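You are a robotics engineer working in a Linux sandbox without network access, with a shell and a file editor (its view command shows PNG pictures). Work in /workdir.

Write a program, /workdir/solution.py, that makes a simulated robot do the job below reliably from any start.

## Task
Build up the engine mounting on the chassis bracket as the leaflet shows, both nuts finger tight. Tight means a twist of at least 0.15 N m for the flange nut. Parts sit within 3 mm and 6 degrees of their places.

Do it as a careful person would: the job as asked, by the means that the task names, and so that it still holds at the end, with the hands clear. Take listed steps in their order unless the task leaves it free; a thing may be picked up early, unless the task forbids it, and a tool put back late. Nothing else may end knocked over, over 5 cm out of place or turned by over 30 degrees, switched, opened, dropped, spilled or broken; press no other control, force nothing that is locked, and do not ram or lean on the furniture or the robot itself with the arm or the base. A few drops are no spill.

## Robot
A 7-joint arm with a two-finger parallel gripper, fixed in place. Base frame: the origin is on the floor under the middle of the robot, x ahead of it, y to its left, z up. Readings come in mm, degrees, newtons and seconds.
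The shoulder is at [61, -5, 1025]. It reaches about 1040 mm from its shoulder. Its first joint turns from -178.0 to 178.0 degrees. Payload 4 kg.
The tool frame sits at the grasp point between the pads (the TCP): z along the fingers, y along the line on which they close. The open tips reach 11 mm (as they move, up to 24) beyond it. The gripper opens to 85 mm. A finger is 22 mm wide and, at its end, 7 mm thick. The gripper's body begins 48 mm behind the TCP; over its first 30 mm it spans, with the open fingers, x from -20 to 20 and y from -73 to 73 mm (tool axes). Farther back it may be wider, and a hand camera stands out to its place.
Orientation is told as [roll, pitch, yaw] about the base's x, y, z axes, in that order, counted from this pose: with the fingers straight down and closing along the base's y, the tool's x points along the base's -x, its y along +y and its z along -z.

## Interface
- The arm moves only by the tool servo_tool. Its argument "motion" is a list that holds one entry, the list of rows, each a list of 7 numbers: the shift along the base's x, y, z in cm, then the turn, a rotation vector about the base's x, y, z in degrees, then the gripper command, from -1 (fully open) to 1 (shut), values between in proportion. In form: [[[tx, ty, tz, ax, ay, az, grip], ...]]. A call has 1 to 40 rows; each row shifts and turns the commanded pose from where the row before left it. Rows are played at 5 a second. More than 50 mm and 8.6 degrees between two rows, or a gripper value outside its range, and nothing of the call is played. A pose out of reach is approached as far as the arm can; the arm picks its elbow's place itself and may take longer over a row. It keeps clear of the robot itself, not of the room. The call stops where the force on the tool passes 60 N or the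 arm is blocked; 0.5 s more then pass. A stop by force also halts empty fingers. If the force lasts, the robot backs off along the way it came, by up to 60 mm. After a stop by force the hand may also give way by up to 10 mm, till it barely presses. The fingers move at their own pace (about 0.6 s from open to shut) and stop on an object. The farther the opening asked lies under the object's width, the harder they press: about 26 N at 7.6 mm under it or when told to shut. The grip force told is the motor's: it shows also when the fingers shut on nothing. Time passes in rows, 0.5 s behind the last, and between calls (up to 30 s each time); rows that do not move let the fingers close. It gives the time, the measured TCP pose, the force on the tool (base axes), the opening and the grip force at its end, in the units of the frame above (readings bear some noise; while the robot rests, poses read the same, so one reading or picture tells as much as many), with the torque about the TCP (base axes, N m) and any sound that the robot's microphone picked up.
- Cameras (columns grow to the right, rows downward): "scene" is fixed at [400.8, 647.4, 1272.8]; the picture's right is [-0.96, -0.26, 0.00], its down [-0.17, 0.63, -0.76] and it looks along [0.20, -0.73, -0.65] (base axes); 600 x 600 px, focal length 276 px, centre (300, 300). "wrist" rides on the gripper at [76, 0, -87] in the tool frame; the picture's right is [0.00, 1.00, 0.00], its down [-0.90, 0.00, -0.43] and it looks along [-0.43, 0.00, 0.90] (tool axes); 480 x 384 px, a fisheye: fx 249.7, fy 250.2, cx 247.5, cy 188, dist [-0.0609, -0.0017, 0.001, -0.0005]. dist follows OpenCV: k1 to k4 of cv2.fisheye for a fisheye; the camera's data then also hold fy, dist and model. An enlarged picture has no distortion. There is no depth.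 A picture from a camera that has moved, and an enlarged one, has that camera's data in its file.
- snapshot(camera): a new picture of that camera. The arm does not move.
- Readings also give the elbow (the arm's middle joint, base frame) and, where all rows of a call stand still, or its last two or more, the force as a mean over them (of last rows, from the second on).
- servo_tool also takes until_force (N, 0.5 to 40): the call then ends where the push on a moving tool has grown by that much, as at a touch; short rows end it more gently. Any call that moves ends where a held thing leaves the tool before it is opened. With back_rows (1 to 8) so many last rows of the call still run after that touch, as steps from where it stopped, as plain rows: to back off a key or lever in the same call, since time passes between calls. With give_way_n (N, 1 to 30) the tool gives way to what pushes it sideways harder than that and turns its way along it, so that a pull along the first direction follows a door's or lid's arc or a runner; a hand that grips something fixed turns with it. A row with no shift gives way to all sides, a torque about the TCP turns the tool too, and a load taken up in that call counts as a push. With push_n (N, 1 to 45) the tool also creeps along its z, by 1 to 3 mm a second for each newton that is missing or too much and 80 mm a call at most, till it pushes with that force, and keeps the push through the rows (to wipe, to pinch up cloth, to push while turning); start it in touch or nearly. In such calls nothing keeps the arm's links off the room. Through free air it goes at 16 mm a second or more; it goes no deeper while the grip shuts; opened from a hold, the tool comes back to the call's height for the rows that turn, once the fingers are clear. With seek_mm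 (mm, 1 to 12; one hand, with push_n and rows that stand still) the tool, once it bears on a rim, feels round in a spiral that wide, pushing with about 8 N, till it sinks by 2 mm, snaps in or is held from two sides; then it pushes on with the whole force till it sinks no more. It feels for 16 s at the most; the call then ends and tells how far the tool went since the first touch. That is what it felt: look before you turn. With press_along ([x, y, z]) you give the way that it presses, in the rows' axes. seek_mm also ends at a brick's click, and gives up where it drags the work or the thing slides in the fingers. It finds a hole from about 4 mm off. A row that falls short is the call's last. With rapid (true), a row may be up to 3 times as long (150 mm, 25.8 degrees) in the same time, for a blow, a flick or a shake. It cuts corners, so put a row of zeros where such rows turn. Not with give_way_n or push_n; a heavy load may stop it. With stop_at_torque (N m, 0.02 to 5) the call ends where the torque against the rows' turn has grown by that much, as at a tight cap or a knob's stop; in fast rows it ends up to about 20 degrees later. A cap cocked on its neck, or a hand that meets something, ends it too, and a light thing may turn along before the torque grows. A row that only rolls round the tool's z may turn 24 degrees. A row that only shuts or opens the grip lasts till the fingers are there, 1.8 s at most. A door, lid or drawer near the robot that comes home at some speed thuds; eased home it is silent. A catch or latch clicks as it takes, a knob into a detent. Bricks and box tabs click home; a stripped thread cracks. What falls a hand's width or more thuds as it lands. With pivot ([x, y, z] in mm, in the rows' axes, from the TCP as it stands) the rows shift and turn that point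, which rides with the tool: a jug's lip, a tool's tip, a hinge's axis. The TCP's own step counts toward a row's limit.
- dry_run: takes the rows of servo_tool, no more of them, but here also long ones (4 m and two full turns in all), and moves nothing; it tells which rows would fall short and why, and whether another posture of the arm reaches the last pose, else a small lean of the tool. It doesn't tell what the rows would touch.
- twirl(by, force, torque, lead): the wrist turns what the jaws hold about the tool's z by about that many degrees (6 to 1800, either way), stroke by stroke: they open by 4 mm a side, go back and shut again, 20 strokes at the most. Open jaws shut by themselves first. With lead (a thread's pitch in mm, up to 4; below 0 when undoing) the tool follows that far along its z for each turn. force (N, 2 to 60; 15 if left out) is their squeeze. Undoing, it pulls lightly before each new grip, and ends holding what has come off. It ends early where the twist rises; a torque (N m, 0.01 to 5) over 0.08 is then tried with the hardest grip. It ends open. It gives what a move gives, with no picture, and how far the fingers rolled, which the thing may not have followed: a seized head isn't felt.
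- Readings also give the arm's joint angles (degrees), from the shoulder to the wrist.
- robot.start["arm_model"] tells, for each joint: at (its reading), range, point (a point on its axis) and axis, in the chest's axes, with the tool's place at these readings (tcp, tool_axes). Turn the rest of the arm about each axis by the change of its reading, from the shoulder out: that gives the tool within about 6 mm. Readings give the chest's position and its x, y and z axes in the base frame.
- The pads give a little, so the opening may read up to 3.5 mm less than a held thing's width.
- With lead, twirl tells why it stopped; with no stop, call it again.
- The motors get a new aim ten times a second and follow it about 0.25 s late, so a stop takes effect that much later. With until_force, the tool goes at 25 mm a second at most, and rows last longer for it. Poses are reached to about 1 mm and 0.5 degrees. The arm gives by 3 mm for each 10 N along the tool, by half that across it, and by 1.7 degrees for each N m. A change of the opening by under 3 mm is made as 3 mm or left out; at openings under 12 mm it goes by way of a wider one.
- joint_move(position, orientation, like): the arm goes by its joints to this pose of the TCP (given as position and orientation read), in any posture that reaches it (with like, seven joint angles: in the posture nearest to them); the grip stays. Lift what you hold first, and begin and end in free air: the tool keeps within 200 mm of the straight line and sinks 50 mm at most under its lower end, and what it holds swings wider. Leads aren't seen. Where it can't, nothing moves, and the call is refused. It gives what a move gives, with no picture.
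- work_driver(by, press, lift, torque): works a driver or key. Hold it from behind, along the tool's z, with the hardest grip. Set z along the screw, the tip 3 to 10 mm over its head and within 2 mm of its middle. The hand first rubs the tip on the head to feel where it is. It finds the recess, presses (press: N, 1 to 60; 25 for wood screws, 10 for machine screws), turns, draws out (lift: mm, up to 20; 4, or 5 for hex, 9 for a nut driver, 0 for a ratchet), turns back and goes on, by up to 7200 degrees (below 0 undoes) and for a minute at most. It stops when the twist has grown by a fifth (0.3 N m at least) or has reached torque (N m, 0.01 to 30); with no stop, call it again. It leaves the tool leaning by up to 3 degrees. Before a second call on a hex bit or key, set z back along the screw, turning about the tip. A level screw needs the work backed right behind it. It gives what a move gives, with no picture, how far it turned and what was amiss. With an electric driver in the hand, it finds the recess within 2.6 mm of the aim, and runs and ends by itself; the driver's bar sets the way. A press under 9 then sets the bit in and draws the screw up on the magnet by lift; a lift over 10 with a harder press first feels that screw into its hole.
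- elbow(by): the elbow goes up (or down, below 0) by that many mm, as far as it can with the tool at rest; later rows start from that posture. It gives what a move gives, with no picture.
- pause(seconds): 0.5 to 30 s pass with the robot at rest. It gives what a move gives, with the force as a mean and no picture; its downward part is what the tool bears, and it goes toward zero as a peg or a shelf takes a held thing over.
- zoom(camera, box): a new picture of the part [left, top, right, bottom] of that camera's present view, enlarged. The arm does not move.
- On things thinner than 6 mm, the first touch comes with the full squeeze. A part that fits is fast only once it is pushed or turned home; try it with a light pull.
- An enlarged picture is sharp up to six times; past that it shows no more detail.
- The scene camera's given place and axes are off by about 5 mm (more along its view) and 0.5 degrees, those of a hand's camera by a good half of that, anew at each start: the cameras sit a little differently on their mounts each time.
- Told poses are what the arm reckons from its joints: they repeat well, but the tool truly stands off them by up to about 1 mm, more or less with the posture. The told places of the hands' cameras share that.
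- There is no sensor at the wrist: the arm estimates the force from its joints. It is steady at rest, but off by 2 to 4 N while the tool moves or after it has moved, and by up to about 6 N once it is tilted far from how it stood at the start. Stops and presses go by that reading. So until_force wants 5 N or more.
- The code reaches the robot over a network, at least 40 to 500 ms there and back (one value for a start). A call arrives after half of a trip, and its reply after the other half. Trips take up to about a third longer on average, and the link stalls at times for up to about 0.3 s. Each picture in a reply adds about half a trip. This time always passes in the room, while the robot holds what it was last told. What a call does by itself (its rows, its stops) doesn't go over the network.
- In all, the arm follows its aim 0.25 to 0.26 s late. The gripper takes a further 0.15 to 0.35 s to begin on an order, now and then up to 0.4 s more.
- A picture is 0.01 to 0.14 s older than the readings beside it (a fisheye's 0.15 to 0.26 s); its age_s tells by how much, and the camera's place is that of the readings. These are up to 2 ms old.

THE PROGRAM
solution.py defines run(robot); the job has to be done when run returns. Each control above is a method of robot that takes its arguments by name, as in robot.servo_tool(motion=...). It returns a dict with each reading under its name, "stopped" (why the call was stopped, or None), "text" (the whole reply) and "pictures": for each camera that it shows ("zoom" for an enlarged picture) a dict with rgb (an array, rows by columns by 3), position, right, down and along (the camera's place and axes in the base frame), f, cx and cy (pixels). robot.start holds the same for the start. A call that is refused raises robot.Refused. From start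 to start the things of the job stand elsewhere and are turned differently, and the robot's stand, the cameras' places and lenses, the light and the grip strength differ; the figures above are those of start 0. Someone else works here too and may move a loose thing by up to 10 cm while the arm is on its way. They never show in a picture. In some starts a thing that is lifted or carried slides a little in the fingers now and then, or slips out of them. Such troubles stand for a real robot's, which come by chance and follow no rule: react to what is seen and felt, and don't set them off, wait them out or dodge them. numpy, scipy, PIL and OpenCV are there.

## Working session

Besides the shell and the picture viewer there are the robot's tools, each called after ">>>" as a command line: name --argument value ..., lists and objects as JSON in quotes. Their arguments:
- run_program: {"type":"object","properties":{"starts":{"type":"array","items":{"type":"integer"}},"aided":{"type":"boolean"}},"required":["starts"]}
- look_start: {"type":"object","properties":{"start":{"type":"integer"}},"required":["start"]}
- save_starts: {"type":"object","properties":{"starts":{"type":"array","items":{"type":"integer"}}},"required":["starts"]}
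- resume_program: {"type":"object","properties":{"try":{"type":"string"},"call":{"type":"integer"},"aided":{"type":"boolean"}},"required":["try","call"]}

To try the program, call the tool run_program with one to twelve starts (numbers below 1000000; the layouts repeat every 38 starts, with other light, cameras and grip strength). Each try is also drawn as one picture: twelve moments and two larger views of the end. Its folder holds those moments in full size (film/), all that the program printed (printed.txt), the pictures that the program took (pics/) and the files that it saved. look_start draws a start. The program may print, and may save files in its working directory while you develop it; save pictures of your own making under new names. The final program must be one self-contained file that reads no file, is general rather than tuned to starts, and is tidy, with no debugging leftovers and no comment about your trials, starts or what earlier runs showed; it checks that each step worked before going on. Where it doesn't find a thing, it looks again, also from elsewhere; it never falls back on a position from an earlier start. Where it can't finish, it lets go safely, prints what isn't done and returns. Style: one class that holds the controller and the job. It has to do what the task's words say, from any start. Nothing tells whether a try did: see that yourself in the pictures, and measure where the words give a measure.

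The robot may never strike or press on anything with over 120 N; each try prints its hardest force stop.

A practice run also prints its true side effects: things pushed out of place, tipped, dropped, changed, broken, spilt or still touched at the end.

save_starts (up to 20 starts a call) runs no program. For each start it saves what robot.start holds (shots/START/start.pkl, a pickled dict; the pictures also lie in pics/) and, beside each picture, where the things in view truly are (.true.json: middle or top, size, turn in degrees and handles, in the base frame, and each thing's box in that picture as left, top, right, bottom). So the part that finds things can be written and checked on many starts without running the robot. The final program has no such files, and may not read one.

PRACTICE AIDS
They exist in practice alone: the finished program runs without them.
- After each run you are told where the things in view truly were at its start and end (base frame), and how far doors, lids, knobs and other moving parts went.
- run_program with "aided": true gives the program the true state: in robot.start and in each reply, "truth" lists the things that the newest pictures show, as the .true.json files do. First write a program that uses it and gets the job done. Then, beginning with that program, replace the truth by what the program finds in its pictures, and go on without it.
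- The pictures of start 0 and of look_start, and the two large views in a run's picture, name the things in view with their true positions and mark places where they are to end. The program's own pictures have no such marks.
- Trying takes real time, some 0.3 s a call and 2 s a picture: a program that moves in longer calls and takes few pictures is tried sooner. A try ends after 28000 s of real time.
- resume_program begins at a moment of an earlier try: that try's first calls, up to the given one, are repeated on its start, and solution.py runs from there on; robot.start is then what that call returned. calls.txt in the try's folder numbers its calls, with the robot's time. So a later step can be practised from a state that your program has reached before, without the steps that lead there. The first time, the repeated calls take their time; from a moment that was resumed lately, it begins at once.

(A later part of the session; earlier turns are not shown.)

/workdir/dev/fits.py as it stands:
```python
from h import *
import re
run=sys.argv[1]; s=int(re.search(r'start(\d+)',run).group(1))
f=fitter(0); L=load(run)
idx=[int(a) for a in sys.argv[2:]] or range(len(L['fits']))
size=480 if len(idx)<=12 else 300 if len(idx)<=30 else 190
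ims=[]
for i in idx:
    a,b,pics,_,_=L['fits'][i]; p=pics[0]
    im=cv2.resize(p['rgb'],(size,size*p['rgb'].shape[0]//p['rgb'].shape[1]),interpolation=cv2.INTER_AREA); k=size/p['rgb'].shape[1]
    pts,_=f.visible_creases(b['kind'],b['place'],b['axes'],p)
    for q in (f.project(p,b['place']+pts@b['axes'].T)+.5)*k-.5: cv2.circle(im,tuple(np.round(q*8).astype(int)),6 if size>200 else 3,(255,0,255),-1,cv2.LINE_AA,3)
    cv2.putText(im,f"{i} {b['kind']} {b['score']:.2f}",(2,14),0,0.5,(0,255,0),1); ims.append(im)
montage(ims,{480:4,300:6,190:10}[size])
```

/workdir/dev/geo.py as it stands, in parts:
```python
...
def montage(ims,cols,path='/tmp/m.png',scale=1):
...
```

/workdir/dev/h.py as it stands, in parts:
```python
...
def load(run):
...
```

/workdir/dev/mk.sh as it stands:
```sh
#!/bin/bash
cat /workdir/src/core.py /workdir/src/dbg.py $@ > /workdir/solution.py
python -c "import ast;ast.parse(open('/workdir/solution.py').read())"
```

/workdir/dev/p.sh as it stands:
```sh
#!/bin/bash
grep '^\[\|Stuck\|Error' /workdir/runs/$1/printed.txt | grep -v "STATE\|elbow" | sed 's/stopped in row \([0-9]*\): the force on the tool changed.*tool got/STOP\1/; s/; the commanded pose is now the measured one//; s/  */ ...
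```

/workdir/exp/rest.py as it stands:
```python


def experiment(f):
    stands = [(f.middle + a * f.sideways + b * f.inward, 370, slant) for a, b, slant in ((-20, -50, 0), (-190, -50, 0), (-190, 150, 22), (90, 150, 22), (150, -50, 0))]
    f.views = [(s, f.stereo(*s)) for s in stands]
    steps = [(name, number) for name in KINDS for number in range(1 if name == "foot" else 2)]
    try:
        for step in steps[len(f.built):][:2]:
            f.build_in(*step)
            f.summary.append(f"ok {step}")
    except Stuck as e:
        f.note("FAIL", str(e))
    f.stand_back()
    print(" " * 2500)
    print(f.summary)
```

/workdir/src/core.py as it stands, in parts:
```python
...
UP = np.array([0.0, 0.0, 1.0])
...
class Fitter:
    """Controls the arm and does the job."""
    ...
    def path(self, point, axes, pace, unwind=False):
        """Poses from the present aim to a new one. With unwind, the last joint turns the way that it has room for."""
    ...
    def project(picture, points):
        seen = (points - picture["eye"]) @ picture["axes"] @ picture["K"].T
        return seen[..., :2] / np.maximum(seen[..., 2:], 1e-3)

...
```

>>> resume_program --try "032_start88" --call 445

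```text
start 88: the program ran to its end; ended at 880 s after 146 calls; force stops 0; side effects: none; picture: runs/034_start88/film.png
truly, at the start (base frame, mm): 
truly, at the end (base frame, mm): 
                                                                                                                                                                                                                                                                                                                                                                                                                                                                                                                                                                                                                                                                                                                                                                                                                                                                                                                                                                                                                                                                                                                                                                                                                                                                                                                                                                                                                                                                                                                                                                                                                                                                                                                                                                                                                                                                                                                                                                                                                                                                                                                                                                                                                                                                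                                                                                                                                                                                                                                                                        
["ok ('rubber down', 1)", "ok ('cup down', 0)", 'FAIL 10']
```

```bash
cd /workdir && dev/p.sh 034_start88 220 | grep -v "route" | head -60; cd dev; python fits.py 034_start88 0 1 2 3 4 5 6 7 8 9 10 11
```

```text
[732] detect cup_down(-215,-27)0.97 cup_down(229,-32)0.90 rubber_down(-242,-166)0.72
[746] detect cup_down(-215,-27)0.97 rubber_down(-242,-165)0.83
[746] plan rubber down [677.88 -83.27 719.53] tilt 0.0 reach 619 twist 37 (0, 48, 16)
[755] fit0 rubber down 0.72 shift [-0.23 0.63 -0. ]  w 64.3
[755] fit1 rubber down 0.41 shift [-1.8 0.16 0. ]  w 64.3
[765] jaws 43 45.6 8.7 [-1.8, 0.2, 0.7]
[765] fit2 rubber down 0.54 shift [-0.02 0.14 -0. ]  w 45.6
[767] placing 0.0 lean 0.22
[776] fit3 rubber down 0.77 shift [-0.62 -0.25 0.65] turn [-0.59 -0.35 0. ] w 45.6
[784] fit4 rubber down 0.76 shift [-0.43 0.17 0.31] turn [-0.05 -0.05 -0. ] w 45.6
[791] fit5 rubber down 0.76 shift [-0.05 0.04 0.32] turn [-0.02 -0.01 -0. ] w 45.6
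[796] gap -1.48 [-0.4, 0.5, 3.6] STOP17
[798] jaws 60.7 60.8 0.1 [0.3, 0.6, 3.1]
[802] fit6 rubber down 0.78 shift [ 0.78 -0.57 -0.01]  w 70.1
[802] sits rubber down 1 53 True
[802] fit7 stud 0.72 shift [-0.46 -0.06 0. ]  w 70.1
[820] detect cup_down(-215,-27)0.95 nut(-277,64)0.82
[820] plan cup down [754.56 34.45 719.53] tilt 0.0 reach 691 twist -3 (0, 55, 16)
[830] fit8 cup down 0.93 shift [-0.31 -0.1 -0. ]  w 70.1
[830] fit9 cup down 0.43 shift [-3.32 -0.36 -0.01]  w 70.1
[843] jaws 0 54.7 29.1 [-0.5, 2.0, 0.7]
[843] fit10 cup down 0.86 shift [-0.44 -0.03 -0. ]  w 54.7
[845] placing 0.0 lean 0.14
[852] fit11 cup down 0.93 shift [ 0.85 0.36 -0.34] turn [-0.1 -0.02 -0. ] w 54.7
[856] fit12 cup down 0.94 shift [ 0.09 0.17 -0.44] turn [0.06 0.09 0. ] w 54.7
[860] gap 0.58 [-1.5, 0.4, 10.1] None
[862] jaws 67.7 68.0 0.1 [0.7, 1.0, 0.8]
[867] fit13 cup down 0.91 shift [ 0.37 0.09 -0.61]  w 70.7
[867] sits cup down 0 70 True
[867] fit14 stud 0.75 shift [-0.4 0.02 -0. ]  w 70.7
[876] FAIL 10
["ok ('rubber down', 1)", "ok ('cup down', 0)", 'FAIL 10']
```

View /tmp/m.png

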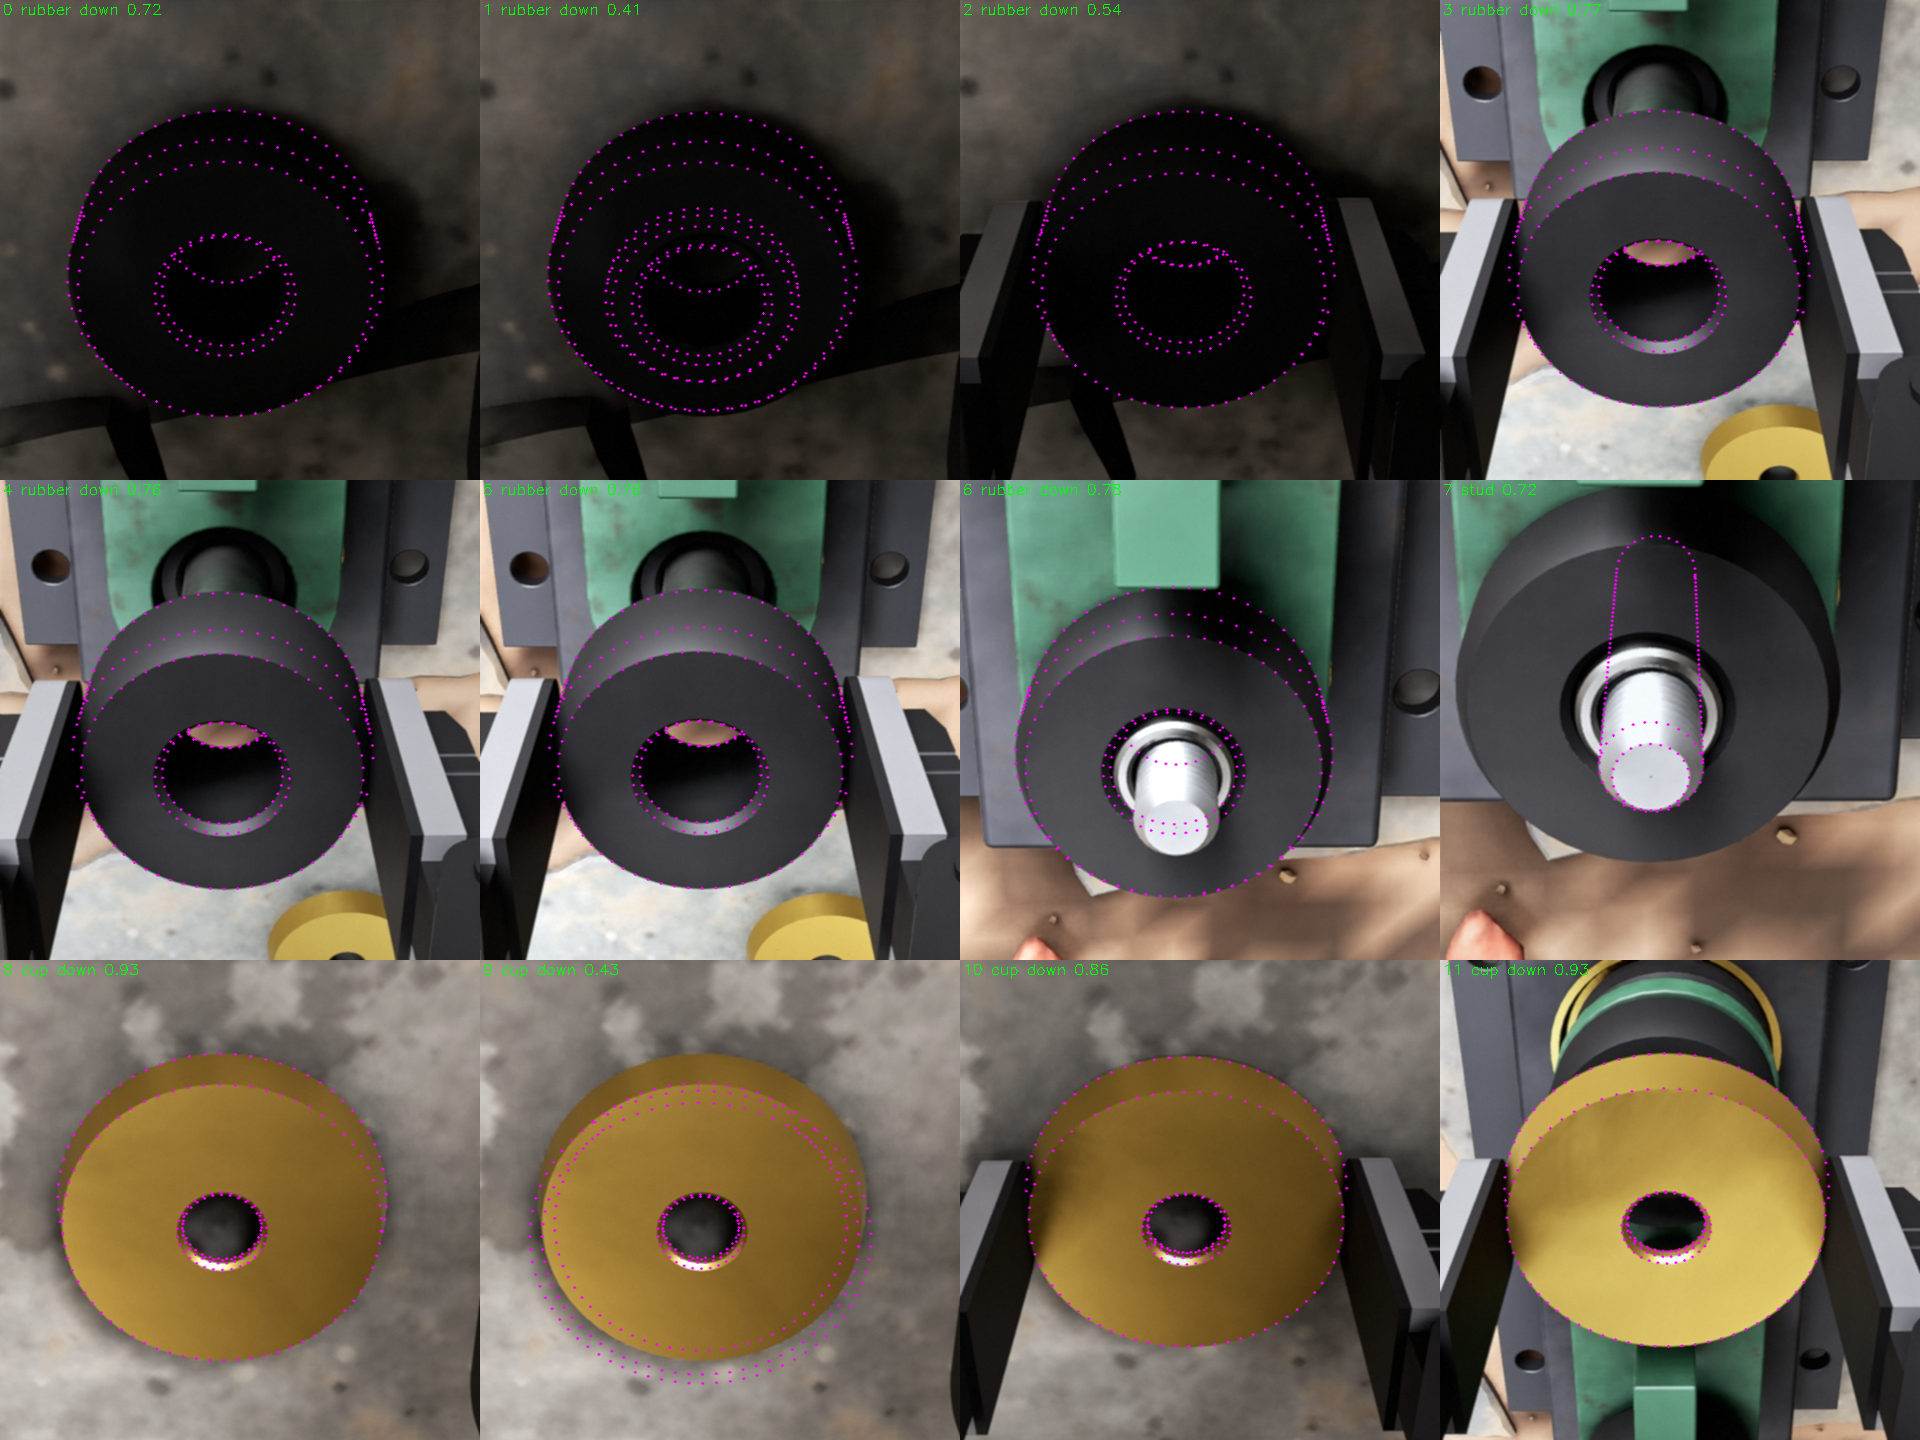

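```bash
cd /workdir && sed 's/^def experiment(f):/def experiment(f):\n    for k in KINDS.values():\n        k.least = 2.0\n    f.parts = []/; s/\[:2\]:/[:4]:/' exp/rest.py > exp/rest2.py && python dev/res.py 032_start88 445 exp/rest2.py; cd dev; cat > /tmp/a.py <<'E'
import sys; sys.path.insert(0,'/workdir/dev')
from h import *
ims=[]
spot=np.array([677.6,-84,719.5])
for run,i in (('032_start88',29),('034_start88',0),('034_start88',5),('034_start88',6)):
    L=load(run)
    for p in L['scans'][i][0]:
        c=Fitter.project(p,spot+10*UP)
        if (abs(c-240)<220).all():
            ims.append(np.clip(p['rgb'].astype(float)*3,0,255).astype(np.uint8)); x,y=c.astype(int); print(run,i,np.percentile(p['rgb'][y-15:y+15,x-15:x+15],[5,50,95]))
montage(ims,4)
E
python /tmp/a.py
```

```text
032_start88 29 [0. 3. 5.]
034_start88 0 [ 0.  8. 13.]
034_start88 5 [ 0.  7. 10.]
034_start88 6 [ 0.  4. 17.]
```

>>> resume_program --try "032_start88" --call 445

```text
start 88: the program ran to its end; ended at 1608 s after 542 calls; force stops 0; side effects: none; picture: runs/035_start88/film.png
truly, at the start (base frame, mm): 
truly, at the end (base frame, mm): cup washer middle [582.0, 247.0, 752.0], turned -32.0 degrees; rubber cushion middle [664.0, 164.0, 784.0], turned -136.0 degrees; cup washer middle [582.0, 247.0, 794.0], turned -121.0 degrees; cup washer middle [664.0, 164.0, 752.0], turned 144.0 degrees; rubber cushion middle [583.0, 246.0, 762.0], turned -42.0 degrees; rubber cushion middle [582.0, 246.0, 784.0], turned -121.0 degrees; cup washer middle [664.0, 164.0, 794.0], turned -121.0 degrees; engine arm middle [623.0, 205.0, 795.0], turned -45.0 degrees; flange nut middle [510.0, 449.0, 727.0], turned -145.0 degrees; flange nut middle [663.0, 164.0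, 805.0], turned 85.0 degrees; chassis bracket middle [622.0, 205.0, 764.0], turned -45.0 degrees; tile chip middle [542.0, 334.0, 724.0], turned -3.0 degrees; rusty mount middle [808.0, -100.0, 789.0], turned 45.0 degrees; pebble middle [540.0, 383.0, 724.0], turned -58.0 degrees; grease nipple middle [317.0, 409.0, 753.0], turned -135.0 degrees; dust cap middle [262.0, 354.0, 742.0], turned -135.0 degrees
                                                                                                                                                                                                                                                                                                                                                                                                                                                                                                                                                                                                                                                                                                                                                                                                                                                                                                                                                                                                                                                                                                                                                                                                                                                                                                                                                                                                                                                                                                                                                                                                                                                                                                                                                                                                                                                                                                                                                                                                                                                                     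                                                                                                                                                                                                                                                          
['FAIL doubts 16 ([678.0, -84.0], 0.76)', "ok ('rubber down', 1)", 'FAIL doubts 16 ([755.0, 34.0], 0.97)', "ok ('cup down', 0)", 'FAIL doubts 13 ([432.0, 339.0], 0.9)', "ok ('cup down', 1)", 'FAIL doubts 31 ([510.0, 449.0], 0.45)', "ok ('nut', 0)", 'FAIL 12']
```

View /tmp/m.png

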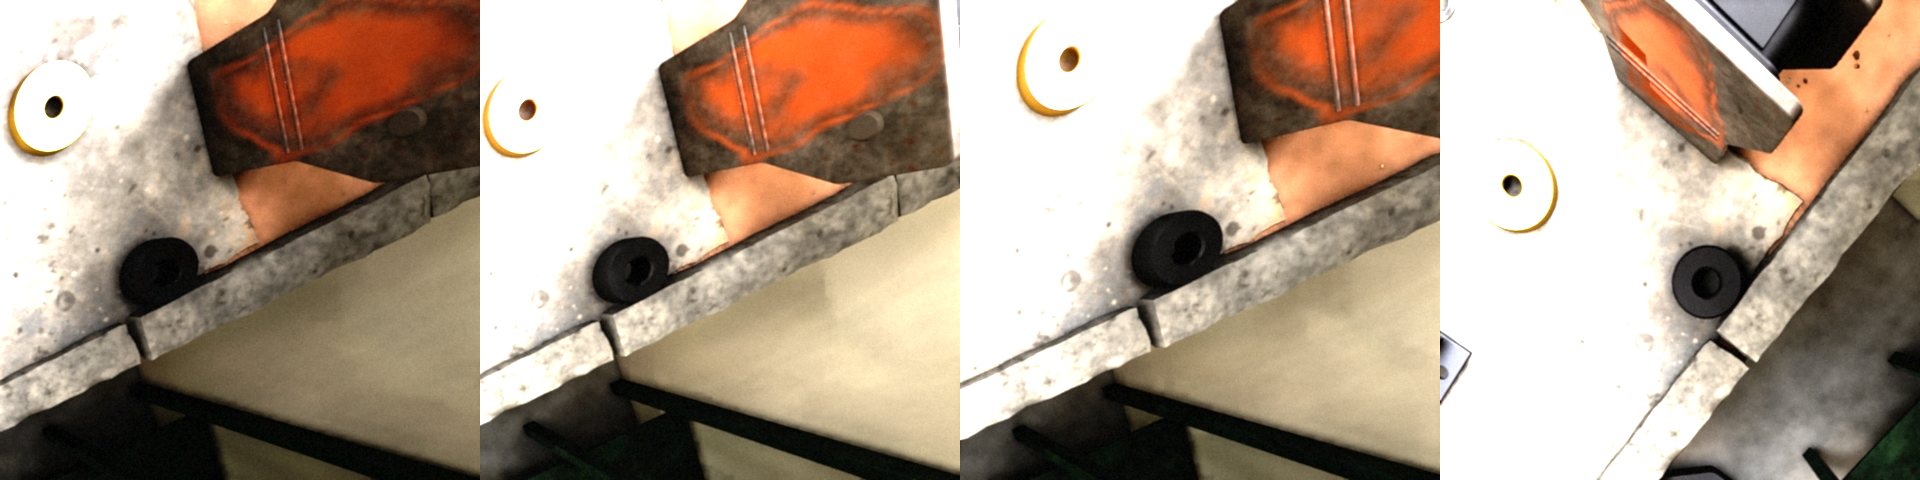

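```bash
cd /workdir && dev/p.sh 035_start88 200 | grep -A9 "doubts" | grep -v route | cut -c1-150 | head -44; dev/mk.sh; df -h /workdir | tail -1
```

```text
[804] FAIL doubts 16 ([678.0, -84.0], 0.76) ([586.0, 260.0], 0.5) ([743.0, 40.0], 0.41) ([436.0, 330.0], 0.41) ([678.0, -84.0], 0.8) ([752.0, 33.0], 0
[828] fit0 cup up 0.32 shift [0.4 4.08 0.1 ]  w 85.1
[828] fit1 sleeve 0.14 shift [-0.26 0.24 -0.07]  w 85.1
[828] fit2 rubber up 0.44 shift [0.05 0.39 0.01]  w 85.1
[828] fit3 foot 0.1 shift [-0.73 1.22 -0.21] turn [-0.6 0.01 2.15] w 85.1
[828] fit4 rubber down 0.79 shift [-0.03 0.57 -0.01]  w 85.1
[828] fit5 cup down 0.3 shift [2.87 2.18 0.79]  w 85.1
[828] fit6 nut 0.23 shift [0.03 1.22 0. ]  w 85.1
[840] detect 
[840] plan rubber down [677.92 -84.23 719.53] tilt 0.0 reach 619 twist 48 (5, 48, 16)
--
[973] FAIL doubts 16 ([755.0, 34.0], 0.97) ([432.0, 339.0], 0.9) ([754.0, 34.0], 0.96) ([864.0, 59.0], 0.36) ([862.0, 63.0], 0.41) ([954.0, 244.0], 0.
[996] fit14 cup up 0.47 shift [ 0.03 -0.27 0.01]  w 85.1
[996] fit15 sleeve 0.11 shift [-2.54 -2.13 -0.71]  w 85.1
[996] fit16 rubber up 0.17 shift [-3.65 2.81 -1.03]  w 85.1
[996] fit17 foot 0.06 shift [-3.3 0.07 -0.93] turn [-0.59 0. 2.11] w 85.1
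[996] fit18 rubber down 0.22 shift [-3.86 3.03 -1.09]  w 85.1
[996] fit19 cup down 0.95 shift [-0.01 -0.3 -0. ]  w 85.1
[996] fit20 nut 0.15 shift [-1.26 -0.1 -0.35]  w 85.1
[1005] detect 
[1005] plan cup down [754.71 34.52 719.53] tilt 0.0 reach 692 twist 37 (0, 55, 16)
--
[1137] FAIL doubts 13 ([432.0, 339.0], 0.9) ([864.0, 59.0], 0.36) ([862.0, 63.0], 0.43) ([954.0, 244.0], 0.43) ([862.0, 55.0], 0.4) ([911.0, 272.0], 0
[1159] fit28 cup up 0.49 shift [-0.05 -0.11 0. ]  w 85.1
[1159] fit29 sleeve 0.11 shift [-1.94 0.2 -0. ]  w 85.1
[1159] fit30 rubber up 0.15 shift [-1.94 -2.47 0.01]  w 85.1
[1159] fit31 foot 0.07 shift [-2.56 -1.62 0.01] turn [-0. 0.02 3.31] w 85.1
[1159] fit32 rubber down 0.18 shift [ 0.91 -2.27 0.01]  w 85.1
[1159] fit33 cup down 0.94 shift [-0.08 -0.1 0. ]  w 85.1
[1159] fit34 nut 0.16 shift [-0.35 -0.08 0. ]  w 85.1
[1168] detect 
[1168] plan cup down [431.72 339.53 719.53] tilt 0.0 reach 503 twist -3 (0, 55, 16)
--
[1298] FAIL doubts 31 ([510.0, 449.0], 0.45) ([862.0, 57.0], 0.8) ([861.0, 57.0], 0.73) ([968.0, 90.0], 0.37) ([835.0, -141.0], 0.36) ([940.0, 95.0], 
[1321] fit42 cup up 0.12 shift [ 0.29 -0.17 0.08]  w 85.1
[1321] fit43 sleeve 0.2 shift [-0.17 -0.33 -0.05]  w 85.1
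[1321] fit44 rubber up 0.16 shift [-2.71 -1.02 -0.76]  w 85.1
[1321] fit45 foot 0.05 shift [-14.37 -1.86 -4.02] turn [ 0.8 0.01 -2.87] w 85.1
[1321] fit46 rubber down 0.15 shift [ 0.12 -0.41 0.03]  w 85.1
[1321] fit47 cup down 0.18 shift [-0.07 -0.34 -0.02]  w 85.1
[1321] fit48 nut 0.76 shift [-0.27 -0.32 -0.08]  w 85.1
[1330] detect 
[1330] plan nut [861.59 57.42 719.53] tilt 0.0 reach 800 twist -54 (40, 21, 16)
--
/dev/vda        252G   15G   67G  18% /
```

>>> run_program --starts '[88,76,77,78,79,80,81,82,83,84]'

```text
start 88: the program ran to its end; ended at 1595 s after 824 calls; force stops 0; side effects: none; picture: runs/036_start88/film.png
truly, at the start (base frame, mm): 
truly, at the end (base frame, mm): cup washer middle [664.0, 165.0, 752.0], turned -78.0 degrees; rubber cushion middle [663.0, 164.0, 784.0], turned -139.0 degrees; cup washer middle [581.0, 246.0, 794.0], turned -121.0 degrees; cup washer middle [581.0, 246.0, 752.0], turned 144.0 degrees; rubber cushion middle [582.0, 246.0, 762.0], turned -137.0 degrees; rubber cushion middle [582.0, 246.0, 784.0], turned -121.0 degrees; cup washer middle [663.0, 165.0, 794.0], turned -82.0 degrees; engine arm middle [623.0, 206.0, 795.0], turned -45.0 degrees; flange nut middle [581.0, 246.0, 805.0], turned 98.0 degrees; flange nut middle [663.0, 164.0, 805.0], turned 22.0 degrees; chassis bracket middle [622.0, 205.0, 764.0], turned -45.0 degrees; tile chip middle [542.0, 334.0, 724.0], turned -3.0 degrees; pebble middle [540.0, 383.0, 724.0], turned -58.0 degrees; rusty mount middle [808.0, -100.0, 789.0], turned 45.0 degrees; grease nipple middle [317.0, 409.0, 753.0], turned -135.0 degrees; dust cap middle [262.0, 354.0, 742.0], turned -135.0 degrees
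                                                                                                                                                                                                                                                                                                                                                                                                                                                                                                                                                                                                                                                                                                                                                                                                                                                                                                                                                                                                                                                                                                                                                                                                                                                                                                                                                                                                                                                                                                                                                                                                                                                                                                                                                                                                                                                                                                                                                                                                                                                                                                                                                                                                                                                                                                                                                                                                                                                                                                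                       
['gap 18.0', 'FAIL doubts 18 ([678.0, -84.0], 0.57)', 'DONE 13'] ['303472']

start 76: the program ran to its end; ended at 1793 s after 819 calls; force stops 0; side effects: none; picture: runs/036_start76/film.png
truly, at the start (base frame, mm): 
truly, at the end (base frame, mm): cup washer middle [592.0, 164.0, 752.0], turned -142.0 degrees; rubber cushion middle [593.0, 164.0, 784.0], turned 134.0 degrees; cup washer middle [510.0, 246.0, 794.0], turned 152.0 degrees; cup washer middle [510.0, 246.0, 752.0], turned -151.0 degrees; rubber cushion middle [510.0, 246.0, 762.0], turned 48.0 degrees; rubber cushion middle [510.0, 246.0, 784.0], turned 141.0 degrees; cup washer middle [592.0, 165.0, 794.0], turned 178.0 degrees; engine arm middle [552.0, 205.0, 795.0], turned -45.0 degrees; flange nut middle [510.0, 246.0, 805.0], turned 140.0 degrees; flange nut middle [592.0, 164.0, 805.0], turned -40.0 degrees; chassis bracket middle [551.0, 205.0, 764.0], turned -45.0 degrees; tile chip middle [471.0, 334.0, 724.0], turned -3.0 degrees; rusty mount middle [737.0, -100.0, 789.0], turned 45.0 degrees; pebble middle [470.0, 383.0, 724.0], turned -58.0 degrees; grease nipple middle [247.0, 409.0, 753.0], turned -135.0 degrees
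                                                                                                                                                                                                                                                                                                                                                                                                                                                                                                                                                                                                                                                                                                                                                                                                                                                                                                                                                                                                                                                                                                                                                                                                                                                                                                                                                                                                                                                                                                                                                                                                                                                                                                                                                                                                                                                                                                                                                                                                                                                                                                                                                                                                                                                                                                                                                                                                                                                                                                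                                
['gap 41.0', 'sits rubber up 1', 'gap 20.0', 'DONE 13'] ['307404']

start 77: the program ran to its end; ended at 1417 s after 745 calls; force stops 0; side effects: none; picture: runs/036_start77/film.png
truly, at the start (base frame, mm): 
truly, at the end (base frame, mm): rubber cushion middle [441.0, 316.0, 762.0], turned -17.0 degrees; rubber cushion middle [440.0, 317.0, 784.0], turned 123.0 degrees; cup washer middle [522.0, 235.0, 794.0], turned 143.0 degrees; cup washer middle [440.0, 317.0, 752.0], turned 58.0 degrees; cup washer middle [440.0, 316.0, 794.0], turned 148.0 degrees; engine arm middle [481.0, 275.0, 795.0], turned -45.0 degrees; flange nut middle [522.0, 235.0, 805.0], turned -53.0 degrees; flange nut middle [440.0, 317.0, 805.0], turned -36.0 degrees; chassis bracket middle [481.0, 276.0, 764.0], turned -45.0 degrees; tile chip middle [401.0, 405.0, 724.0], turned -3.0 degrees; rusty mount middle [666.0, -30.0, 789.0], turned 45.0 degrees; pebble middle [399.0, 454.0, 724.0], turned -58.0 degrees
                                                                                                                                                                                                                                                                                                                                                                                                                                                                                                                                                                                                                                                                                                                                                                                                                                                                                                                                                                                                                                                                                                                                                                                                                                                                                                                                                                          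                                                                                                                                                                                                                                                                                                                                                                                                                                                                                                                                                                                                                                                                                                                                                                                                                                                                                                                                                                                                                                                                                                                                                                                                  
['DONE 13'] ['309704']

start 78: the program ran to its end; ended at 1334 s after 740 calls; force stops 0; side effects: none; picture: runs/036_start78/film.png
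truly, at the start (base frame, mm): 
truly, at the end (base frame, mm): cup washer middle [586.0, -254.0, 794.0], turned 135.0 degrees; cup washer middle [585.0, -254.0, 752.0], turned 64.0 degrees; rubber cushion middle [586.0, -253.0, 762.0], turned -76.0 degrees; cup washer middle [585.0, -138.0, 794.0], turned -151.0 degrees; engine arm middle [585.0, -195.0, 795.0], turned -90.0 degrees; flange nut middle [585.0, -253.0, 805.0], turned 118.0 degrees; flange nut middle [585.0, -137.0, 805.0], turned -121.0 degrees; chassis bracket middle [585.0, -195.0, 764.0], turned -90.0 degrees; tile chip middle [620.0, -47.0, 724.0], turned -48.0 degrees; rusty mount middle [500.0, -542.0, 789.0], turned 0.0 degrees; stud nut middle [464.0, -555.0, 828.0], turned 0.0 degrees; pebble middle [653.0, -12.0, 724.0], turned -103.0 degrees; stud nut middle [536.0, -555.0, 828.0], turned 0.0 degrees; grease nipple middle [514.0, 165.0, 753.0], turned 180.0 degrees; leaflet middle [880.0, -280.0, 853.0], turned -90.0 degrees
                                                                                                                                                                                                                                                                                                                                                                                                                                                                                                                                                                                                                                                                                                                                                                                                                                                                                                                                                                                                                                                                                                                                                                                                                                                                                                                                                                                                                            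                                                                                                                                                                                                                                                                                                                                                                                                                                                                                                                                                                                                                                                                                                                                                                                                                                                                                                                                                                                                                                                                                                                                                
['DONE 13'] ['301376']

start 79: the program ran to its end; ended at 1610 s after 681 calls; force stops 0; side effects: none; picture: runs/036_start79/film.png
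truly, at the start (base frame, mm): 
truly, at the end (base frame, mm): cup washer middle [511.0, 245.0, 752.0], turned -131.0 degrees; rubber cushion middle [511.0, 245.0, 762.0], turned 95.0 degrees; cup washer middle [593.0, 164.0, 794.0], turned -86.0 degrees; cup washer middle [593.0, 164.0, 752.0], turned -177.0 degrees; rubber cushion middle [592.0, 164.0, 762.0], turned 177.0 degrees; cup washer middle [510.0, 246.0, 794.0], turned 144.0 degrees; engine arm middle [552.0, 205.0, 795.0], turned -45.0 degrees; flange nut middle [511.0, 246.0, 805.0], turned -75.0 degrees; flange nut middle [593.0, 164.0, 805.0], turned 84.0 degrees; chassis bracket middle [552.0, 205.0, 764.0], turned -45.0 degrees; tile chip middle [471.0, 334.0, 724.0], turned -3.0 degrees; rusty mount middle [737.0, -100.0, 789.0], turned 45.0 degrees; pebble middle [470.0, 383.0, 724.0], turned -58.0 degrees; grease nipple middle [247.0, 409.0, 753.0], turned -135.0 degrees
                                                                                                                                                                                                                                                                                                                                                                                                                                                                                                                                                                                                                                                                                                                                                                                                                                                                                                                                                                                                                                                                                                                                                                                                                                                                                                                                                                                                                                                                                        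                                                                                                                                                                                                                                                                                                                                                                                                                                                                                                                                                                                                                                                                                                                                                                                                                                                                                                                                                                                                                                                                                    
['DONE 13'] ['296324']

start 80: the program ran to its end; ended at 1427 s after 786 calls; force stops 0; side effects: none; picture: runs/036_start80/film.png
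truly, at the start (base frame, mm): 
truly, at the end (base frame, mm): cup washer middle [304.0, 485.0, 752.0], turned 19.0 degrees; rubber cushion middle [188.0, 485.0, 762.0], turned -59.0 degrees; rubber cushion middle [187.0, 484.0, 784.0], turned -85.0 degrees; cup washer middle [303.0, 485.0, 794.0], turned -75.0 degrees; cup washer middle [188.0, 485.0, 752.0], turned 45.0 degrees; cup washer middle [188.0, 485.0, 794.0], turned -119.0 degrees; engine arm middle [246.0, 485.0, 795.0], turned 0.0 degrees; flange nut middle [303.0, 485.0, 805.0], turned 101.0 degrees; flange nut middle [187.0, 485.0, 805.0], turned 29.0 degrees; chassis bracket middle [245.0, 485.0, 764.0], turned 0.0 degrees; tile chip middle [97.0, 520.0, 724.0], turned 42.0 degrees; rusty mount middle [592.0, 400.0, 789.0], turned 90.0 degrees; pebble middle [61.0, 553.0, 724.0], turned -13.0 degrees
                                                                                                                                                                                                                                                                                                                                                                                                                                                                                                                                                                                                                                                                                                                                                                                                                                                                                                                                                                                                                                                                                                                                                                                                                                                                                                                                                                                                                                                                                                                                                                    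                                                                                                                                                                                                                                                                                                                                                                                                                                                                                                                                                                                                                                                                                                                                                                                                                                                                                                                                                                                                        
['DONE 13'] ['305156']

start 81: the program ran to its end; ended at 1354 s after 733 calls; force stops 0; side effects: none; picture: runs/036_start81/film.png
truly, at the start (base frame, mm): 
truly, at the end (base frame, mm): cup washer middle [627.0, 199.0, 752.0], turned -115.0 degrees; cup washer middle [546.0, 281.0, 794.0], turned -105.0 degrees; cup washer middle [546.0, 282.0, 752.0], turned 175.0 degrees; cup washer middle [628.0, 199.0, 794.0], turned -56.0 degrees; engine arm middle [588.0, 241.0, 795.0], turned 135.0 degrees; flange nut middle [546.0, 282.0, 805.0], turned -99.0 degrees; flange nut middle [628.0, 200.0, 805.0], turned -13.0 degrees; chassis bracket middle [587.0, 241.0, 764.0], turned -45.0 degrees; tile chip middle [507.0, 370.0, 724.0], turned -3.0 degrees; rusty mount middle [772.0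, -65.0, 789.0], turned 45.0 degrees; pebble middle [505.0, 419.0, 724.0], turned -58.0 degrees; leaflet middle [855.0, 389.0, 853.0], turned -45.0 degrees
                                                                                                                                                                                                                                                                                                                                                                                                                                                                                                                                                                                                                                                                                                                                                                                                                                                                                                                                                                                                                                                                                                                                                                                                                                                                                                                                                                                                                                                                                                                                                                                                                                                                                                                                                                                                                                                                                                                                                                                                                                                                                                                                                                                                                                                                                                                                    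                                                                                                                                                                                                                                        
['DONE 13'] ['308908']

start 82: the program ran to its end; ended at 1303 s after 710 calls; force stops 0; side effects: none; picture: runs/036_start82/film.png
truly, at the start (base frame, mm): 
truly, at the end (base frame, mm): cup washer middle [627.0, 129.0, 752.0], turned -179.0 degrees; cup washer middle [546.0, 211.0, 794.0], turned -79.0 degrees; cup washer middle [546.0, 212.0, 752.0], turned -34.0 degrees; rubber cushion middle [545.0, 211.0, 762.0], turned 18.0 degrees; cup washer middle [628.0, 129.0, 794.0], turned 163.0 degrees; engine arm middle [587.0, 170.0, 795.0], turned -45.0 degrees; flange nut middle [628.0, 129.0, 805.0], turned -77.0 degrees; flange nut middle [546.0, 211.0, 805.0], turned 82.0 degrees; chassis bracket middle [587.0, 170.0, 764.0], turned -45.0 degrees; tile chip middle [507.0, 299.0, 724.0], turned -3.0 degrees; pebble middle [505.0, 348.0, 724.0], turned -58.0 degrees; rusty mount middle [772.0, -136.0, 789.0], turned 45.0 degrees; grease nipple middle [282.0, 374.0, 753.0], turned -135.0 degrees; dust cap middle [227.0, 319.0, 742.0], turned -135.0 degrees; leaflet middle [855.0, 318.0, 853.0], turned -45.0 degrees
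                                                                                                                                                                                                                                                                                                                                                                                                                                                                                                                                                                                                                                                                                                                                                                                                                                                                                                                                                                                                                                                                                                                                                                                                                                                                                                                                                                                                                                                                                                                                                                                                                                                                                                                                                                                                                                                                                                                                                                                                                                                                                                                                                                                                                                                                                                                                                                                                                                                                                                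                                                                            
['DONE 13'] ['301340']

start 83: the program ran to its end; ended at 1256 s after 733 calls; force stops 0; side effects: none; picture: runs/036_start83/film.png
truly, at the start (base frame, mm): 
truly, at the end (base frame, mm): cup washer middle [628.0, 128.0, 752.0], turned -53.0 degrees; cup washer middle [627.0, 129.0, 794.0], turned -122.0 degrees; cup washer middle [546.0, 210.0, 752.0], turned -170.0 degrees; rubber cushion middle [547.0, 211.0, 762.0], turned -95.0 degrees; cup washer middle [546.0, 211.0, 794.0], turned -59.0 degrees; engine arm middle [587.0, 170.0, 795.0], turned -45.0 degrees; flange nut middle [628.0, 128.0, 805.0], turned -58.0 degrees; flange nut middle [546.0, 211.0, 805.0], turned -41.0 degrees; chassis bracket middle [587.0, 170.0, 764.0], turned -45.0 degrees; tile chip middle [507.0, 299.0, 724.0], turned -3.0 degrees; pebble middle [505.0, 348.0, 724.0], turned -58.0 degrees; rusty mount middle [772.0, -136.0, 789.0], turned 45.0 degrees; grease nipple middle [282.0, 374.0, 753.0], turned -135.0 degrees; dust cap middle [227.0, 319.0, 742.0], turned -135.0 degrees
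                                                                                                                                                                                                                                                                                                                                                                                                                                                                                                                                                                                                                                                                                                                                                                                                                                                                                                                                                                                                                                                                                                                                                                                                                                                                                                                                                                                                                                                                                                                                                                                                                                                                                                                                                                                                                                                                                                                                                                                                                                                                                                                                                                                                                                                                                                                                                                                                                                                                                                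                                                                            
['DONE 13'] ['299248']

start 84: the program ran to its end; ended at 1555 s after 893 calls; force stops 0; side effects: none; picture: runs/036_start84/film.png
truly, at the start (base frame, mm): 
truly, at the end (base frame, mm): cup washer middle [511.0, 317.0, 752.0], turned -3.0 degrees; rubber cushion middle [511.0, 316.0, 762.0], turned 102.0 degrees; cup washer middle [510.0, 317.0, 794.0], turned -132.0 degrees; rubber cushion middle [511.0, 316.0, 784.0], turned -155.0 degrees; cup washer middle [592.0, 235.0, 794.0], turned 171.0 degrees; engine arm middle [552.0, 275.0, 795.0], turned -45.0 degrees; flange nut middle [593.0, 235.0, 805.0], turned 96.0 degrees; flange nut middle [511.0, 317.0, 805.0], turned 140.0 degrees; chassis bracket middle [552.0, 276.0, 764.0], turned -45.0 degrees; tile chip middle [471.0, 405.0, 724.0], turned -3.0 degrees; rusty mount middle [737.0, -30.0, 789.0], turned 45.0 degrees; pebble middle [470.0, 454.0, 724.0], turned -58.0 degrees
                                                                                                                                                                                                                                                                                                                                                                                                                                                                                                                                                                                                                                                                                                                                                                                                                                                                                                                                                                                                                                                                                                                                                                                                                                                                                                                                                                         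                                                                                                                                                                                                                                                                                                                                                                                                                                                                                                                                                                                                                                                                                                                                                                                                                                                                                                                                                                                                                                                                                                                
['DROPPED rubber down [-210.   22.   57.]', 'FAIL doubts 16 ([603.0, -9.0], 0.85)', 'DONE 13'] ['309940']
```

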